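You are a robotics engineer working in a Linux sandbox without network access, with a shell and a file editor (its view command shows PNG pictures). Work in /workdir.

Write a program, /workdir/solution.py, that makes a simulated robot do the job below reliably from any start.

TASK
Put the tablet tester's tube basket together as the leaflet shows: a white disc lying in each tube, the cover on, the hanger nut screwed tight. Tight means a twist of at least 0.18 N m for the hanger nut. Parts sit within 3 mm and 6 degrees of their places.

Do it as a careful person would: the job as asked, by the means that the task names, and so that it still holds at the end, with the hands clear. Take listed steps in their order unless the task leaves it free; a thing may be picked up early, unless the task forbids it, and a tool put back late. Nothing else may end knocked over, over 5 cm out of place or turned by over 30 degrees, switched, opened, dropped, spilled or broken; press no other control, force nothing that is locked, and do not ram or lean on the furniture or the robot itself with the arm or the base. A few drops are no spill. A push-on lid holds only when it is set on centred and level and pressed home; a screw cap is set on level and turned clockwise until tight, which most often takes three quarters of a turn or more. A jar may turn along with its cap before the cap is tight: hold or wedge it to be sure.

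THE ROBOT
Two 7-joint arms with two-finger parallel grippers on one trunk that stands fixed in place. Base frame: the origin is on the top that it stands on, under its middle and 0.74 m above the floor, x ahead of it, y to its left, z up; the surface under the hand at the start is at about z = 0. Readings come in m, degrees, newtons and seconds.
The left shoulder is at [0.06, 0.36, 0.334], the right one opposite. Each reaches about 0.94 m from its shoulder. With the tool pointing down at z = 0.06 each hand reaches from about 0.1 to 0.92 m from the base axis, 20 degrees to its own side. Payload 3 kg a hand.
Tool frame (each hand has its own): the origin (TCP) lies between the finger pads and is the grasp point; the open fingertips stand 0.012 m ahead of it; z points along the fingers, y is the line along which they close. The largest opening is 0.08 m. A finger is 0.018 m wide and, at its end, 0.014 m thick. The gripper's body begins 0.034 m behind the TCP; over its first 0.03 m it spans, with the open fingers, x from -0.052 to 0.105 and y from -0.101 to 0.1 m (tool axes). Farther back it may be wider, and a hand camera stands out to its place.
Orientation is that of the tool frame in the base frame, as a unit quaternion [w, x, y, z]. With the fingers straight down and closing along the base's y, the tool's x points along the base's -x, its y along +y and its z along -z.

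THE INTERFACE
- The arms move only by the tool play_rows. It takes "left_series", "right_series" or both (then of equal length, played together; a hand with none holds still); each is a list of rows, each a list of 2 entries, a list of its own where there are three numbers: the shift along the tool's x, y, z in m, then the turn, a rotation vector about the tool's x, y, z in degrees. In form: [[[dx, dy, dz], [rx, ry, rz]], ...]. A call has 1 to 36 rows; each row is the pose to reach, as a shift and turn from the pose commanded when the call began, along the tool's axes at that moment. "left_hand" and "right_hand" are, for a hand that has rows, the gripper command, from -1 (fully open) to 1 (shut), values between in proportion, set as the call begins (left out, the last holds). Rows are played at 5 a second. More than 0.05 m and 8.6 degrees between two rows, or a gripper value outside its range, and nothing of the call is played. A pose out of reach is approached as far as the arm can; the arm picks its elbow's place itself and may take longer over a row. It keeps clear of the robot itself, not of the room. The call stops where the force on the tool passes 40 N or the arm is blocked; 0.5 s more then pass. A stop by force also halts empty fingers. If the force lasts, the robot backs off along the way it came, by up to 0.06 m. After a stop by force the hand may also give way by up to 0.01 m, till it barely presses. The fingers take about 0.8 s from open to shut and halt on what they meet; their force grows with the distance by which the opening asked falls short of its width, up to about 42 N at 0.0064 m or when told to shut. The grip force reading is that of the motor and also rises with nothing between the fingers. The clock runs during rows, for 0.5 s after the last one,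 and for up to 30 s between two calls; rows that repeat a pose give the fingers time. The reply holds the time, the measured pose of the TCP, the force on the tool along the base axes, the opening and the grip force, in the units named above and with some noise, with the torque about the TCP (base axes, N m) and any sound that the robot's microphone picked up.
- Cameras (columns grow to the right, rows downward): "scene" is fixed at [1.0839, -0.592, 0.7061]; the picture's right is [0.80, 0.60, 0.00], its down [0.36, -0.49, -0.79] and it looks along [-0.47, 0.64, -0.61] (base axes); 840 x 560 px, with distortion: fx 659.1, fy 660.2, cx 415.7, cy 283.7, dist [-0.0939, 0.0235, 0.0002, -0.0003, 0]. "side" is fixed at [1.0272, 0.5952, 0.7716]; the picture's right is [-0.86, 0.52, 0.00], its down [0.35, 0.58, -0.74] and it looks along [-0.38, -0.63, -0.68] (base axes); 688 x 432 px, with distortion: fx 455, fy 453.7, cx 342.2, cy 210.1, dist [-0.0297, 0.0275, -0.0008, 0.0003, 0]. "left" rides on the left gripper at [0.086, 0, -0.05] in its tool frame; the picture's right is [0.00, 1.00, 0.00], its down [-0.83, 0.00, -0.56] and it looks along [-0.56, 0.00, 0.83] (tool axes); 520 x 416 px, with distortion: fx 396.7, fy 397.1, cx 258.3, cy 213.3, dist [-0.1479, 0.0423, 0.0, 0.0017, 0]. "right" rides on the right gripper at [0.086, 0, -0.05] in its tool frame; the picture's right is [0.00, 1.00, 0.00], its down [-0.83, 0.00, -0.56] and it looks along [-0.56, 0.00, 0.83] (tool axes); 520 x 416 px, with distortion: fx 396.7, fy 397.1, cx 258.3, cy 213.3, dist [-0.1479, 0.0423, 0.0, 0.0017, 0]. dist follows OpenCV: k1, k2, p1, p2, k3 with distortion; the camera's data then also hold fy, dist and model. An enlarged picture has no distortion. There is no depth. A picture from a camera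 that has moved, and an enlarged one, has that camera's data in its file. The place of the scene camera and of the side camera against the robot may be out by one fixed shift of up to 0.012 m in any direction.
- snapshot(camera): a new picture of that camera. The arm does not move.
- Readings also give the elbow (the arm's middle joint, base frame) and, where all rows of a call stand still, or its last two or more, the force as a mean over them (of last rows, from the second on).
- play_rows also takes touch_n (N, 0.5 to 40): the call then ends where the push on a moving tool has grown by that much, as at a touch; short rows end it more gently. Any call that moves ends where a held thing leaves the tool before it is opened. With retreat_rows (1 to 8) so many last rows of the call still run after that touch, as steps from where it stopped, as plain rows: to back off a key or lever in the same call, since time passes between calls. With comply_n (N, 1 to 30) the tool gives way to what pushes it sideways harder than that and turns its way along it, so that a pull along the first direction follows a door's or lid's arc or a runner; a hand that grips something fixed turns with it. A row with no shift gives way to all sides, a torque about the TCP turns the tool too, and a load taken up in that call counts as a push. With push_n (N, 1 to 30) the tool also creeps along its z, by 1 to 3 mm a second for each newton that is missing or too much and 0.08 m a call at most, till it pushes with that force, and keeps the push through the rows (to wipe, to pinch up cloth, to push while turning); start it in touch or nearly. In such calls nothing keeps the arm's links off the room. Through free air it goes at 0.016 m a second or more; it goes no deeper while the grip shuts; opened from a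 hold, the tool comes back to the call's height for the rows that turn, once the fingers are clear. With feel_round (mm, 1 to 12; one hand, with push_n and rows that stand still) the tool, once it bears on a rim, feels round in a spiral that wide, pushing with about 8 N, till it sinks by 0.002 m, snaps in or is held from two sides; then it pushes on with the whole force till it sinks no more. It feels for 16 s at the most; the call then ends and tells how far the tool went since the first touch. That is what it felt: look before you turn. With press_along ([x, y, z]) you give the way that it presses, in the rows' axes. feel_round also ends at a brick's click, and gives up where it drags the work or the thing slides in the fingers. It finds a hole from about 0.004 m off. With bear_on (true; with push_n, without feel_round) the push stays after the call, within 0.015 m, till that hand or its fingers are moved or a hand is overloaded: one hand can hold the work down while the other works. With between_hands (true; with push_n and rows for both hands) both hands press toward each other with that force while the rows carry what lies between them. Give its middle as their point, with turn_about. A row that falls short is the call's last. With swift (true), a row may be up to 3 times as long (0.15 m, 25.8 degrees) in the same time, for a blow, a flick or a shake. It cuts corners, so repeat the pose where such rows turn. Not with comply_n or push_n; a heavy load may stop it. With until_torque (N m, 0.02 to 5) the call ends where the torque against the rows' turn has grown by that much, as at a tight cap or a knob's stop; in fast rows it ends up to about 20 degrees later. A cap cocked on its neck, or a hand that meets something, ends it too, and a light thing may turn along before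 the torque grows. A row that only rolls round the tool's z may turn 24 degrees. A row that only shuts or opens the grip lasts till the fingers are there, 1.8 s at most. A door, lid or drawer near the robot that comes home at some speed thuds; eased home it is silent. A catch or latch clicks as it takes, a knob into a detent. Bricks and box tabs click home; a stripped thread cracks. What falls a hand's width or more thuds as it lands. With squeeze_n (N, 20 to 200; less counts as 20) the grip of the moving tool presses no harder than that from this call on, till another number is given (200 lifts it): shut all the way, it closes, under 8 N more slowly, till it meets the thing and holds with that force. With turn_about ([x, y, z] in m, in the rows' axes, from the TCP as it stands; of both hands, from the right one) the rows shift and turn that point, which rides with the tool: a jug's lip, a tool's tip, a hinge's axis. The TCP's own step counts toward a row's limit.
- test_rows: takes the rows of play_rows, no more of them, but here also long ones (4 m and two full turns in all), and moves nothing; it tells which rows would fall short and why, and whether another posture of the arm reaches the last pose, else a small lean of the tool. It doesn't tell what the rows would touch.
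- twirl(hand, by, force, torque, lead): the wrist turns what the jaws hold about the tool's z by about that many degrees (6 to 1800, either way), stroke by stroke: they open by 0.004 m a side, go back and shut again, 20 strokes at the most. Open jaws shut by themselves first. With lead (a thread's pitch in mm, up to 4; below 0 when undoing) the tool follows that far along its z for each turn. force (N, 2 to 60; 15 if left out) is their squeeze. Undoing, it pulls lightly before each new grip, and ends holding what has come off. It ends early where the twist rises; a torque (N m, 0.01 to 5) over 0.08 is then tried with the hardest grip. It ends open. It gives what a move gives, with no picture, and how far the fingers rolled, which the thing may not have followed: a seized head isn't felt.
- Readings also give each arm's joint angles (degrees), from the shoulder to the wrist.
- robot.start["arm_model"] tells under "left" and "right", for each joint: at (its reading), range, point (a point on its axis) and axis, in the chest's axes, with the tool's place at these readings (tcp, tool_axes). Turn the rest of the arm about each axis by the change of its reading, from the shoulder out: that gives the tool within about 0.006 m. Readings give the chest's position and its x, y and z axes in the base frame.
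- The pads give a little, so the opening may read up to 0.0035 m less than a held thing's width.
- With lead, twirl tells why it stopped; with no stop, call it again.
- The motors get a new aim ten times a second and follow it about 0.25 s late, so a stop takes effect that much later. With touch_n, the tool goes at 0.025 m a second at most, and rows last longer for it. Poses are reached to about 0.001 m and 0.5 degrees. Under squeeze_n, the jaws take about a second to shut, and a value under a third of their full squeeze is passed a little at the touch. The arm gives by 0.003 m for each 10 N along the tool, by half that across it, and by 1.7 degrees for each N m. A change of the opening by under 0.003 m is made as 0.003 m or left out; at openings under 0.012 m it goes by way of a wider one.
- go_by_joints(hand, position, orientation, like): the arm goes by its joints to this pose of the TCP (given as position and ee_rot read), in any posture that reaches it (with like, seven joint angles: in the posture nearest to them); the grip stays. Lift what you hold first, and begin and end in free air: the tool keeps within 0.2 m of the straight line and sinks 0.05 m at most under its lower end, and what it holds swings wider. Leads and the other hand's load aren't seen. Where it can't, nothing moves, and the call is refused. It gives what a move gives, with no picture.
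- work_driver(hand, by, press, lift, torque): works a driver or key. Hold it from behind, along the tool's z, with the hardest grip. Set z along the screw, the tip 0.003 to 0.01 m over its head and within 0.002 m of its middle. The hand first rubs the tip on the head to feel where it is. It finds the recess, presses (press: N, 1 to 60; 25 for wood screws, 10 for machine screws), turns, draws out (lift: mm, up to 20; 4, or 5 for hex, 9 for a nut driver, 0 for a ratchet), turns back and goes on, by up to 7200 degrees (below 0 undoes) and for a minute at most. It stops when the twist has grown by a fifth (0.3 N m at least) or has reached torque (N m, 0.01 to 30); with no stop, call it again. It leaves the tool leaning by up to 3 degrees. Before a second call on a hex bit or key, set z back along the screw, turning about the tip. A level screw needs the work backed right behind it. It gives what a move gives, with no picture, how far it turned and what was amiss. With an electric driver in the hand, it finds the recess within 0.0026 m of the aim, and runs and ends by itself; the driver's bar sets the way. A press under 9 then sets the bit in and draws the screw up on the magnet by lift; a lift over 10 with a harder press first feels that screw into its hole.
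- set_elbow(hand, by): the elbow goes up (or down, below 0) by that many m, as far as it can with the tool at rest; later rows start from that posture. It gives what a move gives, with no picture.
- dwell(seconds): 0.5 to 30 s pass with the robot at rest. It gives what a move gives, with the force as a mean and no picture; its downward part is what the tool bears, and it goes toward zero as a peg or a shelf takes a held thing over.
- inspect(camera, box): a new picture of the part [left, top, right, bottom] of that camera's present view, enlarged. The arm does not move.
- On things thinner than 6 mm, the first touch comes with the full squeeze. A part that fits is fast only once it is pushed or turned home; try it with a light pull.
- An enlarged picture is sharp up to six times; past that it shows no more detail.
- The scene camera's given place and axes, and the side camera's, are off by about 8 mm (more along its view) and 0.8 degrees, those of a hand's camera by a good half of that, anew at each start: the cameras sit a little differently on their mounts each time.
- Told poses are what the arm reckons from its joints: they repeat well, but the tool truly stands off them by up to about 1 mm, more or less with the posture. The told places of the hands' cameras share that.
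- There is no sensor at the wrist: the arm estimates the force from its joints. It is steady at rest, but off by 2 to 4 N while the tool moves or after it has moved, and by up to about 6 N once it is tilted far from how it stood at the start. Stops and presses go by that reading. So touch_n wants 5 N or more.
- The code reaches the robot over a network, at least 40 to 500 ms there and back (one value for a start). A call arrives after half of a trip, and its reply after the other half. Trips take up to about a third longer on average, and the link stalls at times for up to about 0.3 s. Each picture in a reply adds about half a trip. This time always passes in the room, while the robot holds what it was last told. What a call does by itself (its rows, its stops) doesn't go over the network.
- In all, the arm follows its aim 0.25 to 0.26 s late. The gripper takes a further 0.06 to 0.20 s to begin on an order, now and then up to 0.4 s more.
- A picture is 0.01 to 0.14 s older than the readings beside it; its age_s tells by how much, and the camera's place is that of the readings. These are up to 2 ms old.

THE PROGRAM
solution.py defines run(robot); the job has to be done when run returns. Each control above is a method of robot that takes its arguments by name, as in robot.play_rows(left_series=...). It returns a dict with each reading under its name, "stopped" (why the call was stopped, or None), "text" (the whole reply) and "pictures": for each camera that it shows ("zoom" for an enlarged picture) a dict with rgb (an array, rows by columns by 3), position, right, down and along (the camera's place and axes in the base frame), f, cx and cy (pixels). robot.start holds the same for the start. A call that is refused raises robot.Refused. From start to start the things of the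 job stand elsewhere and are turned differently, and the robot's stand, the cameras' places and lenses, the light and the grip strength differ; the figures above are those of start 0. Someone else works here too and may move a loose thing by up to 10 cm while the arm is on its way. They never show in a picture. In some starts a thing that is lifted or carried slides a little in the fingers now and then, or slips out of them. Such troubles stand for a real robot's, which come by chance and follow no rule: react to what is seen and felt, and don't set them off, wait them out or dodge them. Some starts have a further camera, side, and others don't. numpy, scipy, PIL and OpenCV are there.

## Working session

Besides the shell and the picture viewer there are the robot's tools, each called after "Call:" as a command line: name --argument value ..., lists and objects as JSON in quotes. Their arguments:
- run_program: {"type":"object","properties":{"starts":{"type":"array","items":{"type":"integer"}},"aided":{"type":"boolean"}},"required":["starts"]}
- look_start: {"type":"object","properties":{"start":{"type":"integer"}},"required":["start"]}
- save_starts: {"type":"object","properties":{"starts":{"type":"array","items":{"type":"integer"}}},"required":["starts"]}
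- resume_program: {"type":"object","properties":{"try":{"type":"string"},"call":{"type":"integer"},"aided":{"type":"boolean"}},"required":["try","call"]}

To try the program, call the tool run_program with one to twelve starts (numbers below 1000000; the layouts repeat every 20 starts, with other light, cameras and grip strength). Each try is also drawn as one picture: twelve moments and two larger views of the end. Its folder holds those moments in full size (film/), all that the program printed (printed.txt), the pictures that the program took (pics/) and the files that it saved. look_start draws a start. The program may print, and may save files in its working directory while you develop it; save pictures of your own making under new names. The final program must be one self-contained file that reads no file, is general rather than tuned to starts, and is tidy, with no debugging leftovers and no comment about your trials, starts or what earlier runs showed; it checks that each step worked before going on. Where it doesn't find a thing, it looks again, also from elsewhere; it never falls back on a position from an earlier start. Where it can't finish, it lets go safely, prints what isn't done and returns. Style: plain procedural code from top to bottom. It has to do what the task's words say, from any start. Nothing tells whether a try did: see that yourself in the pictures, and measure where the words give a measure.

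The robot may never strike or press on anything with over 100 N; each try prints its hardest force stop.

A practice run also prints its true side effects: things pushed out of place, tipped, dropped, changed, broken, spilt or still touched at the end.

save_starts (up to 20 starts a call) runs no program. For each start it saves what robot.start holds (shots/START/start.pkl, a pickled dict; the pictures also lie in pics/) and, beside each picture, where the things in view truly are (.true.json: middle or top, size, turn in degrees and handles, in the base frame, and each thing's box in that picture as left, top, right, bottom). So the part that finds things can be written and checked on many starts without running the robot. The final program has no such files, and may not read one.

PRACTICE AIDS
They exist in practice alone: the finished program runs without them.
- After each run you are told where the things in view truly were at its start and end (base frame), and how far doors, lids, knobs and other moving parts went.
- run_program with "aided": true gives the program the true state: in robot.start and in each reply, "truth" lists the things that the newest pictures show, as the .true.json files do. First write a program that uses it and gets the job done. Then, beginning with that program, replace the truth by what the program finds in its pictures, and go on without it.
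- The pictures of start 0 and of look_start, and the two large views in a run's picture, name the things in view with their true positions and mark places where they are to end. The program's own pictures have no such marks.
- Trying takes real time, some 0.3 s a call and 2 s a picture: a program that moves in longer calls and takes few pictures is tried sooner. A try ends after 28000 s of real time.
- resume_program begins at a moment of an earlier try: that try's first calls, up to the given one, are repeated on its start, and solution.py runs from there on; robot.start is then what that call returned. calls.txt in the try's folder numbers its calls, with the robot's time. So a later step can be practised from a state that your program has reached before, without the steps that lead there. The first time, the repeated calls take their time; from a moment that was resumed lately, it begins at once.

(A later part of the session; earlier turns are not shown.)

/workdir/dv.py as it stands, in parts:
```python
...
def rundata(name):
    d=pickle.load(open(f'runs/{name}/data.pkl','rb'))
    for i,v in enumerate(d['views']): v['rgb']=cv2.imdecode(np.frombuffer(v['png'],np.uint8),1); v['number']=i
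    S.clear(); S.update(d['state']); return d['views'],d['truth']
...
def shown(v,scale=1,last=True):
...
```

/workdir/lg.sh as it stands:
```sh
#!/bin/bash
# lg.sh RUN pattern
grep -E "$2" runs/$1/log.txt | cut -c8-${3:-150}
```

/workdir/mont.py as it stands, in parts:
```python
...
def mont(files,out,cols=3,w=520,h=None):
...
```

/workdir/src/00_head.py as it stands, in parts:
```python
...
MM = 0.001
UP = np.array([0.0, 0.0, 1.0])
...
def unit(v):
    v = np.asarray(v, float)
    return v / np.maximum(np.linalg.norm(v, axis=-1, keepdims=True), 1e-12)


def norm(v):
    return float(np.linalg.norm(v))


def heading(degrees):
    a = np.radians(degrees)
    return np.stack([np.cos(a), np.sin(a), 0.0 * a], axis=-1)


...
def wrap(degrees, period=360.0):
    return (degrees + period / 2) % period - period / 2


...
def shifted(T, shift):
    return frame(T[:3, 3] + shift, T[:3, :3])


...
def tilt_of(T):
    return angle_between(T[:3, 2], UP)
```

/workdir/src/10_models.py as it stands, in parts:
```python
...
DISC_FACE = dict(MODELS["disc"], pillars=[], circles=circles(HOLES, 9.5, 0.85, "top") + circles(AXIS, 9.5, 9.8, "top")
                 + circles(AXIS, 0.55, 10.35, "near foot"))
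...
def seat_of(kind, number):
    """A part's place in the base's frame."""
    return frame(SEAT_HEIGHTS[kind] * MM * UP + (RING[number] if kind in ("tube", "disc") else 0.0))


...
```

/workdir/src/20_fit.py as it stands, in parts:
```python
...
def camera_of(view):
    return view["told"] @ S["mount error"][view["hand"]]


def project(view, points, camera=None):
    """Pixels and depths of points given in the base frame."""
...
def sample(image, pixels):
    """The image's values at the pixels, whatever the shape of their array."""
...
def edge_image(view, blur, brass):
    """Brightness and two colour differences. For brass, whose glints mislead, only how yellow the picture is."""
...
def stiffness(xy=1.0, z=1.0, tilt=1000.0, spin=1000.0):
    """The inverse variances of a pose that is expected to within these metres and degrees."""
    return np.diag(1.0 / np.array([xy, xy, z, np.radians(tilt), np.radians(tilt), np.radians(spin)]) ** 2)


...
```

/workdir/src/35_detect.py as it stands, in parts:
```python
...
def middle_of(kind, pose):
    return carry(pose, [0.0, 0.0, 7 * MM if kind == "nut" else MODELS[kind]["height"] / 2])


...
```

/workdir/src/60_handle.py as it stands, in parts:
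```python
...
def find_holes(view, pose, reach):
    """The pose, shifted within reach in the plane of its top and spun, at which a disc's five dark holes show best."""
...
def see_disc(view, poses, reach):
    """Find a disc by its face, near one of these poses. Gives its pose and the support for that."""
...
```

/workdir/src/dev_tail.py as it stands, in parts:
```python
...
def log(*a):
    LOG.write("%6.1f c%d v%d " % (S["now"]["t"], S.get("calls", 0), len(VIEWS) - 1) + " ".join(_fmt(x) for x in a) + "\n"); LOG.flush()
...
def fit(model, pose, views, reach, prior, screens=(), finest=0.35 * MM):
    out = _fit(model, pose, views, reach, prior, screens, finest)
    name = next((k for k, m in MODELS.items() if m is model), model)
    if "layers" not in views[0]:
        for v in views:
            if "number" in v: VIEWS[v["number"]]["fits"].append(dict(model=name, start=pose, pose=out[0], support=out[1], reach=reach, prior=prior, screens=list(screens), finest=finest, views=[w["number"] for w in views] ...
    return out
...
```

```bash
cd /workdir && for s in 44 48 51 40 49; do ./lg.sh 025_start$s "(held|slid.) plate" 110 | head -3; done
```

```text
c148 v55 slid? plate 0.38 0.85 [0.13 -0.07 -0.15 -0.04 -0.07 -5.57]
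c148 v55 held plate 0.85 change [0.13 -0.07 -0.15 -0.04 -0.07 -5.57]
c150 v56 held plate 0.88 change [0.01 0.02 -0.04 -0.02 0.02 -0.08]
c112 v39 slid? plate 0.32 0.88 [0.32 -0.01 0.14 -0.23 -0.09 3.87]
c112 v39 held plate 0.88 change [0.32 -0.01 0.14 -0.23 -0.09 3.87]
c114 v40 held plate 0.86 change [0.01 -0.06 -0.02 -0.01 -0.01 0.09]
c95 v35 slid? plate 0.33 0.90 [0.06 -0.08 -0.05 -0.03 -0.13 4.35]
c95 v35 held plate 0.90 change [0.06 -0.08 -0.05 -0.03 -0.13 4.35]
c97 v36 held plate 0.88 change [-0.04 -0.01 0.01 0.01 -0.05 0.03]
c84 v32 held plate 0.90 change [0.06 -0.07 -0.14 -0.02 -0.18 0.21]
c87 v33 held plate 0.88 change [0.07 -0.08 -0.17 -0.03 -0.18 0.26]
c107 v40 held plate 0.91 change [0.17 -0.14 -0.32 -0.09 -0.13 -0.09]
c110 v41 held plate 0.90 change [0.16 -0.13 -0.30 -0.09 -0.11 -0.10]
```

```bash
cd /workdir && cat > t5.py <<'EOF'
from dv import *
import re
good=[];empty=[]
for s in (40,41,42,43,44,46,47,48,49,50,51,52):
    run='025_start%d'%s
    V,T=rundata(run); seen=set()
    for line in open(f'runs/{run}/log.txt'):
        m=re.search(r'v(\d+) holes (\d) \[(.*?)\]',line)
        if not m: continue
        v=V[int(m[1])]; n=int(m[2]); old=[float(x) for x in m[3].split()]
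        B=[f for f in v['fits'] if not isinstance(f['model'],str)][0]['pose']
        seat=B@seat_of('disc',n)
        tr=[t for t in v['truth'] if t['name'].endswith('disc') and norm((t['centre']-seat[:3,3])[:2])<0.014]
        key=(n,tuple(sorted(round(t['centre'][2]*200) for t in tr)),old[0]>0.2)
        if key in seen: continue
        seen.add(key)
        p,a=fit(DISC_FACE,find_holes(v,seat,2*MM),[v],0.6*MM,stiffness(1*MM,0.3*MM,0.5,5.0),finest=0.25*MM)
        if old[0]>0.2: good.append(a); continue
        q,b=see_disc(v,[shifted(seat,74*MM*UP)],9*MM)
        if not tr and max(old)<0.07: empty.append((a,b)); continue
        print(s,m[1],n,'bottom %.2f top %.2f'%(a,b),(middle_of('disc',q)*1e3).round(1),'tilt %.0f'%tilt_of(q),[(t['centre'],t['tilt']) for t in tr])
print(np.sort(good).round(2)); print(np.sort(np.array(empty),axis=0)[-6:].round(2).T)
EOF
python3 t5.py
```

```text
41 110 0 bottom 0.07 top 0.36 [526.4  34.3  89.8] tilt 1 [([0.528, 0.032, 0.093], 28)]
41 166 4 bottom 0.07 top 0.29 [506.6 -14.9  92.3] tilt 0 [([0.509, -0.017, 0.092], 36)]
41 206 4 bottom 0.16 top 0.26 [506.7 -14.8  92.5] tilt 1 [([0.509, -0.017, 0.02], 0), ([0.509, -0.017, 0.093], 37)]
46 111 0 bottom 0.14 top 0.33 [568.7 103.7  91.5] tilt 1 [([0.57, 0.102, 0.093], 23)]
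46 114 0 bottom 0.26 top 0.27 [567.2 104.   91.7] tilt 0 [([0.57, 0.102, 0.025], 47)]
46 152 5 bottom 0.16 top 0.17 [606.7  93.6  91.6] tilt 0 []
46 159 0 bottom 0.34 top 0.18 [565.7  94.7  94.7] tilt 0 [([0.57, 0.102, 0.025], 46), ([0.57, 0.102, 0.04], 12)]
46 204 0 bottom 0.20 top 0.21 [564.4 101.6  94.2] tilt 0 [([0.57, 0.102, 0.025], 45), ([0.57, 0.102, 0.04], 11), ([0.569, 0.102, 0.049], 11)]
46 249 0 bottom 0.20 top 0.37 [570.5 102.5  97.5] tilt 0 [([0.569, 0.102, 0.025], 44), ([0.569, 0.102, 0.059], 8), ([0.569, 0.102, 0.04], 8), ([0.57, 0.102, 0.049], 8)]
46 293 0 bottom 0.17 top 0.39 [569.8 102.2  91.7] tilt 2 [([0.569, 0.102, 0.025], 43), ([0.569, 0.102, 0.058], 8), ([0.569, 0.102, 0.039], 8), ([0.569, 0.102, 0.049], 8), ([0.569, 0.102, 0.068], 8)]
48 102 1 bottom 0.18 top 0.36 [538.9 -12.1  91.8] tilt 1 [([0.541, -0.014, 0.093], 35)]
50 94 1 bottom 0.11 top 0.33 [642.2 -53.6  90.5] tilt 1 [([0.642, -0.056, 0.093], 25)]
50 97 1 bottom 0.20 top 0.20 [641.7 -59.4  91.3] tilt 1 [([0.642, -0.056, 0.092], 53)]
50 140 1 bottom 0.28 top 0.19 [637.8 -46.2  93.2] tilt 0 [([0.642, -0.055, 0.025], 46), ([0.642, -0.055, 0.04], 13)]
50 184 1 bottom 0.20 top 0.24 [638.5 -50.9  93.4] tilt 0 [([0.642, -0.055, 0.025], 45), ([0.642, -0.055, 0.04], 10), ([0.642, -0.055, 0.049], 10)]
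50 228 1 bottom 0.17 top 0.29 [638.5 -53.1  93.8] tilt 1 [([0.642, -0.055, 0.025], 45), ([0.642, -0.055, 0.059], 8), ([0.642, -0.055, 0.04], 8), ([0.642, -0.055, 0.049], 8)]
50 272 1 bottom 0.16 top 0.41 [642.4 -55.6  88.8] tilt 2 [([0.642, -0.055, 0.068], 9), ([0.642, -0.055, 0.025], 44), ([0.643, -0.055, 0.059], 9), ([0.642, -0.055, 0.039], 9), ([0.642, -0.055, 0.049], 9)]
[0.49 0.51 0.54 0.54 0.54 0.55 0.55 0.55 0.57 0.58 0.59 0.59 0.59 0.6
 0.6  0.61 0.61 0.61 0.61 0.62 0.62 0.63 0.63 0.63 0.63 0.63 0.63 0.63
 0.64 0.64 0.64 0.64 0.65 0.65 0.65 0.66 0.66 0.66 0.66 0.67 0.68 0.68
 0.69 0.7  0.7  0.71 0.73 0.73 0.74 0.74 0.74 0.75 0.75 0.76 0.76 0.78
 0.8  0.88]
[[0.16 0.17 0.19 0.19 0.21 0.26]
 [0.21 0.21 0.22 0.23 0.26 0.28]]
```

```bash
cd /workdir && ls runs | tail -4; ./lg.sh 027_start45 "TRIAL|TROUBLE|Trouble" 170 | head -20; ./lg.sh 026_start45 "TRIAL|stroke" 170 | head -40;  for s in 40 43 49 51; do echo $s; ./lg.sh 025_start$s "stroke" 170 | cut -d' ' -f3-5,12-; done
```

```text
025_start51
025_start52
026_start45
027_start45
c541 v4 TRIAL 140 8 0 40.00 20.00 ->  140.07 T -0.23 rel [None 1.00]
c581 v8 TRIAL 140 20 0 40.00 20.00 ->  139.82 T -0.08 rel [None 4.00]
c621 v12 TRIAL 140 8 0 21.00 20.00 ->  139.75 T -0.17 rel [None 4.00]
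c661 v16 TRIAL 140 20 0 21.00 20.00 ->  139.68 T -0.18 rel [None 6.00]
c701 v20 TRIAL 140 8 0.40 40.00 20.00 ->  139.71 T -0.17 rel [None 6.00]
c741 v24 TRIAL 140 8 0.50 40.00 20.00 ->  139.81 T -0.10 rel [None 6.00]
c781 v28 TRIAL 140 8 0.60 40.00 20.00 ->  139.82 T -0.12 rel [None 6.00]
c821 v32 TRIAL 140 8 0.40 21.00 20.00 ->  139.73 T -0.17 rel [None 7.00]
c861 v36 TRIAL 140 8 0.50 21.00 20.00 ->  139.51 T -0.09 rel [None 7.00]
se Trouble(f"the {hand} arm {'was stopped' if stopped else 'fell short'} on its way")
th>.Trouble: the right arm fell short on its way
c424 v0 stroke False 216.09 [580.80 -10.77 122.33] [581.10 -10.10 121.70] [-4.90 -5.00 18.60] -0.25 24.80
c433 v1 stroke False 215.66 [581.06 -10.82 121.74] [581.80 -10.10 120.90] [-5.00 -3.40 18.60] -0.20 25.20
c442 v2 stroke False 215.99 [581.50 -10.23 120.70] [582.70 -9.50 120.30] [-6.20 -3.00 21.60] -0.18 25.50
c451 v3 stroke False 216.06 [582.57 -9.73 120.80] [583.70 -7.80 119.70] [-2.70 -0.90 19.10] -0.09 25.50
c460 v4 stroke False 215.84 [584.00 -8.20 120.10] [583.90 -7.60 119.10] [-3.90 -3.90 20.90] -0.10 25.20
c469 v5 stroke False 215.84 [584.30 -7.57 119.30] [585.10 -5.40 118.50] [-4.00 -2.40 20.40] -0.22 24.80
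c478 v6 stroke False 215.73 [585.40 -5.80 118.80] [587.30 -4.60 118.10] [-5.70 -3.60 20.10] -0.13 25.20
c487 v7 stroke False 216.28 [586.74 -4.28 118.24] [586.60 -4.10 117.50] [-3.60 -3.50 19.20] -0.08 25.20
c496 v8 stroke False 205.77 [587.54 -4.07 117.60] [586.90 -3.50 116.80] [-5.00 -3.00 19.90] -0.09 25.50
c505 v9 stroke False 90.05 [587.70 -3.77 116.90] [587.90 -4.00 116.50] [-5.20 -3.40 20.30] -0.03 25.20
c514 v10 stroke True 16.87 [588.10 -3.27 116.70] [589.30 -3.20 116.90] [0.00 0.50 1.20] -0.09 25.20
c522 v11 stroke True 8.94 [587.90 -3.93 116.70] [588.60 -3.00 116.70] [-1.00 -1.40 1.70] -0.03 25.50
c530 v12 stroke True 2.45 [588.43 -3.27 115.98] [588.80 -3.20 116.90] [-0.80 -0.40 1.70] -0.05 24.80
c538 v13 stroke True 5.62 [588.34 -3.21 116.70] [589.00 -2.60 116.90] [0.50 -1.70 0.10] -0.18 24.80
c546 v14 stroke False 59.34 [588.50 -2.70 116.70] [590.20 -1.80 116.50] [-4.30 -3.80 21.10] 0.07 25.50
c555 v15 stroke True 14.80 [589.20 -0.73 116.60] [590.70 0.10 116.70] [-0.30 -1.10 0.60] -0.10 24.80
c563 v16 stroke True 17.79 [589.66 -0.23 116.70] [591.60 0.10 116.50] [-0.10 -0.80 0.50] -0.07 24.80
c571 v17 stroke True 0.80 [589.40 0.27 116.50] [589.80 0.40 116.50] [-0.90 -0.10 1.40] -0.08 25.20
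c579 v18 stroke False 28.91 [589.30 0.36 116.73] [592.00 1.40 116.50] [-0.40 -3.20 20.20] 0.16 24.80
c588 v19 stroke False 3.33 [589.76 1.27 116.60] [590.40 2.70 116.60] [-1.60 -1.90 18.30] 0.06 24.80
40
stroke True 30.07 [-1.50 -5.00 3.20] -0.19 25.60
stroke False 215.76 [-3.70 -4.10 19.00] -0.10 24.90
stroke True 161.38 [-1.50 -2.30 2.20] -0.10 24.90
stroke False 35.98 [-3.20 -4.50 21.90] -0.01 25.30
stroke False 215.94 [-4.70 -4.20 20.20] -0.17 25.10
stroke False 215.93 [-4.80 -3.70 19.90] -0.06 25.10
stroke False 215.54 [-4.60 -1.60 16.70] -0.18 24.90
stroke False 215.87 [-3.30 -4.20 18.50] -0.19 25.10
stroke True 148.45 [0.20 -0.80 -1.00] -0.17 24.90
stroke False 215.84 [-5.40 -4.30 19.00] -0.09 24.80
stroke False 215.94 [-4.00 -6.80 20.80] -0.03 25.10
stroke True 159.10 [-1.60 -2.80 0.20] -0.23 24.90
stroke True 206.93 [-2.10 -4.20 0.50] 0.00 24.90
stroke False 35.65 [-3.40 -7.50 20.00] 0.01 25.10
stroke True 9.28 [-0.90 -2.50 -1.10] -0.06 25.10
stroke True 12.82 [-2.00 0.00 2.10] -0.06 25.20
43
stroke False 134.22 [-7.40 -1.70 18.70] -0.11 24.60
stroke False 215.87 [-6.60 -2.60 19.20] 0.03 24.80
stroke False 216.00 [-3.90 -1.60 18.30] 0.00 24.60
stroke False 215.98 [-6.70 -3.30 19.30] 0.06 24.80
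stroke False 215.61 [-6.50 -1.80 20.10] -0.12 24.80
stroke False 215.93 [-6.90 -3.50 20.80] -0.17 24.80
stroke False 216.17 [-6.40 -4.00 19.40] 0.03 24.80
stroke False 216.13 [-7.60 0.50 18.60] -0.04 24.80
stroke False 215.85 [-6.40 -0.70 20.80] -0.10 24.80
stroke False 216.30 [-7.00 -3.40 20.90] -0.15 24.80
stroke True 190.52 [-3.30 -2.00 1.50] -0.13 24.80
stroke True 11.81 [-3.30 -0.60 -0.20] -0.06 24.80
49
stroke False 131.87 [-4.10 -1.60 17.00] -0.16 24.80
stroke False 215.88 [-2.40 -2.40 19.90] -0.17 24.80
stroke False 215.91 [-2.60 -0.30 20.00] -0.15 24.80
stroke False 216.10 [-4.50 -0.40 21.40] -0.20 24.80
stroke False 215.92 [-3.30 -3.70 21.90] -0.31 24.80
stroke False 215.82 [-2.90 -2.80 19.70] -0.19 24.80
stroke False 215.68 [-4.00 -1.30 18.90] -0.11 24.80
stroke False 216.02 [-4.60 -1.50 19.50] -0.33 24.80
stroke False 215.99 [-3.30 -1.70 21.80] -0.13 24.80
stroke False 216.02 [-4.60 -2.00 22.40] -0.06 24.80
stroke True 177.72 [1.00 0.20 2.50] -0.08 24.80
stroke True 12.79 [0.90 -1.70 3.50] -0.12 25.50
51
stroke False 121.94 [-6.20 -5.00 20.80] -0.18 24.80
stroke False 216.03 [-1.60 6.30 22.10] 0.11 24.80
stroke False 215.90 [-2.40 4.80 18.10] 0.02 24.80
stroke False 216.14 [-1.30 6.60 22.90] 0.06 24.80
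stroke False 215.73 [-4.00 4.90 18.90] 0.02 24.80
stroke False 215.90 [-3.20 5.10 20.30] 0.08 24.80
stroke False 215.80 [-3.70 5.00 17.10] -0.04 25.00
stroke False 215.96 [-2.70 4.80 19.50] 0.03 25.00
stroke False 215.78 [1.40 3.40 20.70] 0.10 25.30
stroke False 216.05 [-2.80 5.40 18.70] -0.02 25.30
stroke True 164.14 [-1.00 2.80 2.40] 0.17 24.80
stroke True 15.31 [-2.00 2.50 2.70] 0.16 24.80
```

```bash
cd /workdir && for s in 40 42 43 44 47 49 51 52; do ./lg.sh 025_start$s "check nut" 60 | head -1; done; python3 - <<'EOF'
from dv import *
import re
ims=[]
for s in (40,43,47,51):
    run='025_start%d'%s
    V,T=rundata(run); L=open(f'runs/{run}/log.txt').read()
    for pat in ('check nut','nut on post'):
        v=V[int(re.search(r'v(\d+) '+pat,L)[1])]; ims.append(shown(v,last=False))
mont(ims,'v/a.png',4,340)
EOF
```

```text
c434 v135 check nut 0 0.89 [-0.18 0.06 5.81 -0.04 -0.
c557 v183 check nut 0 0.85 [0.36 -0.01 5.26 0.02 0.06
c584 v188 check nut 0 0.95 [0.05 -0.26 5.16 0.05 0.02
c610 v205 check nut 0 0.83 [0.28 0.11 4.75 -0.04 0.05
c583 v187 check nut 0 0.95 [0.28 -0.17 4.85 0.05 0.07
c494 v157 check nut 0 0.95 [-0.01 -0.00 5.80 0.03 0.0
c432 v135 check nut 0 0.85 [0.36 -0.10 4.85 -0.00 0.0
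c559 v183 check nut 0 0.94 [0.04 0.26 5.64 -0.06 0.03
```

View /workdir/v/a.png

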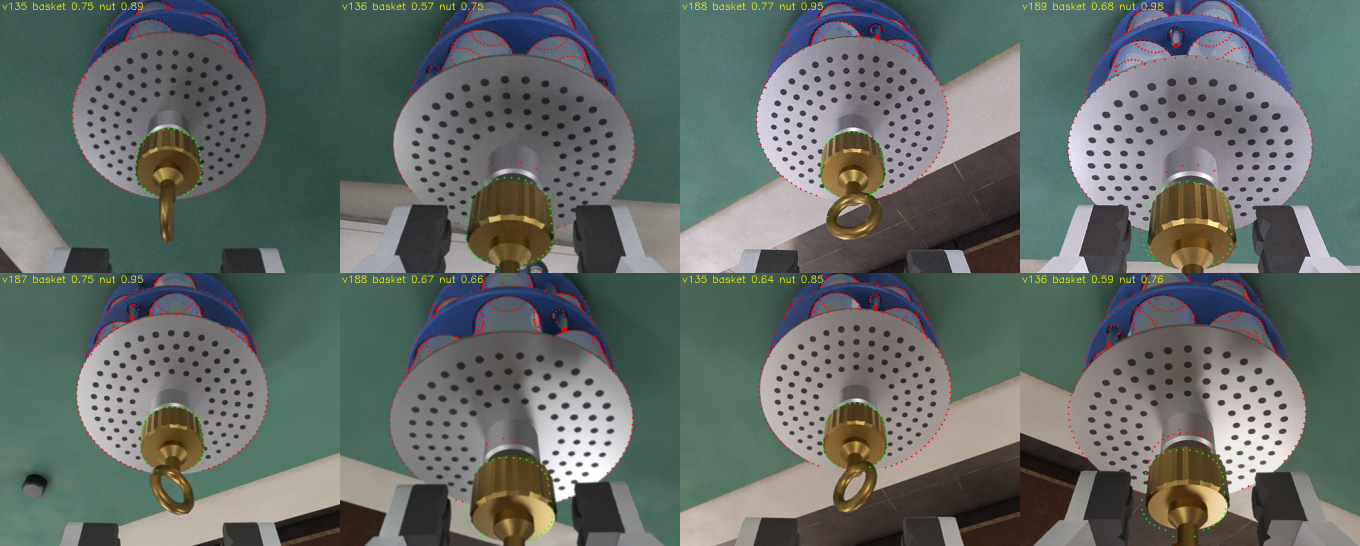

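```bash
cd /workdir && cat > t6.py <<'EOF'
from dv import *
import re
def ring_scores(view,nut,R=7.0,zc=35.0,r=2.0):
    yaws=np.arange(0.0,180.0,3.0); a=np.radians(np.arange(-50.0,231.0,10.0))
    out=heading(yaws)[:,None]*np.cos(a)[None,:,None]+UP*np.sin(a)[None,:,None]
    along=-heading(yaws)[:,None]*np.sin(a)[None,:,None]+UP*np.cos(a)[None,:,None]
    pts=nut[:3,3]+zc*MM*UP+R*MM*out
    across=unit(np.cross(along,pts-camera_of(view)[:3,3]))
    image=edge_image(view,1.0,True)[...,0]
    f=lambda d: sample(image,project(view,pts+d*MM*across)[0])
    return yaws,(f(r-.7)+f(-r+.7)-f(r+.7)-f(-r-.7)).mean(axis=1)
for s in (40,42,43,44,47,49,51,52):
    run='025_start%d'%s
    V,T=rundata(run); L=open(f'runs/{run}/log.txt').read()
    for m in re.findall(r'v(\d+) check nut',L):
        v=V[int(m)]; f=max([f for f in v['fits'] if f['model']=='nut'],key=lambda f:f['support'])
        y,sc=ring_scores(v,f['pose'])
        best=max((ring_scores(v,f['pose'],R,zc,r)[1].max(),R,zc,r) for R in (6,6.5,7,7.5,8) for zc in (33,34,35,36,37) for r in (1.5,1.75,2,2.25,2.5))
        far=abs(wrap(y-y[sc.argmax()],180))>30
        print(s,m,y[sc.argmax()],'%.2f %.2f'%(sc.max(),sc[far].max()),[t['yaw']%180 for t in v['truth'] if t['name'].endswith('nut')],np.round(best,2))
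EOF
python3 t6.py
```

```text
40 135 75.0 0.30 -0.00 [] [ 0.38  6.   37.    2.25]Traceback (most recent call last):
  File "/workdir/t6.py", line 16, in <module>
    v=V[int(m)]; f=max([f for f in v['fits'] if f['model']=='nut'],key=lambda f:f['support'])
                   ~~~^^^^^^^^^^^^^^^^^^^^^^^^^^^^^^^^^^^^^^^^^^^^^^^^^^^^^^^^^^^^^^^^^^^^^^^
ValueError: max() iterable argument is empty
```

```bash
cd /workdir && sed -i "s/        v=V\[int(m)\]; f=max/        v=V[int(m)]\n        if not any(f['model']=='nut' for f in v['fits']): continue\n        f=max/; s/for R in (6,6.5,7,7.5,8) for zc in (33,34,35,36,37) for r in (1.5,1.75,2,2.25,2.5)/for R in (6,6.5,7,7.5) for zc in (35,35.5,36,36.5,37,38) for r in (1.75,2,2.25,2.5)/" t6.py && python3 t6.py
```

```text
40 135 75.0 0.30 -0.00 [] [ 0.38  6.   36.5   2.25]
42 183 30.0 0.30 0.05 [] [ 0.3  7.5 35.   2. ]
43 188 63.0 0.20 0.09 [] [ 0.23  7.5  35.    2.  ]
47 187 33.0 0.35 0.06 [] [ 0.36  7.5  35.    2.  ]
49 157 168.0 0.17 0.08 [] [ 0.18  6.5  36.    1.75]
51 135 99.0 0.27 0.05 [] [ 0.28  7.5  35.    2.  ]
52 183 153.0 0.33 -0.01 [] [ 0.39  6.   37.    2.  ]
```

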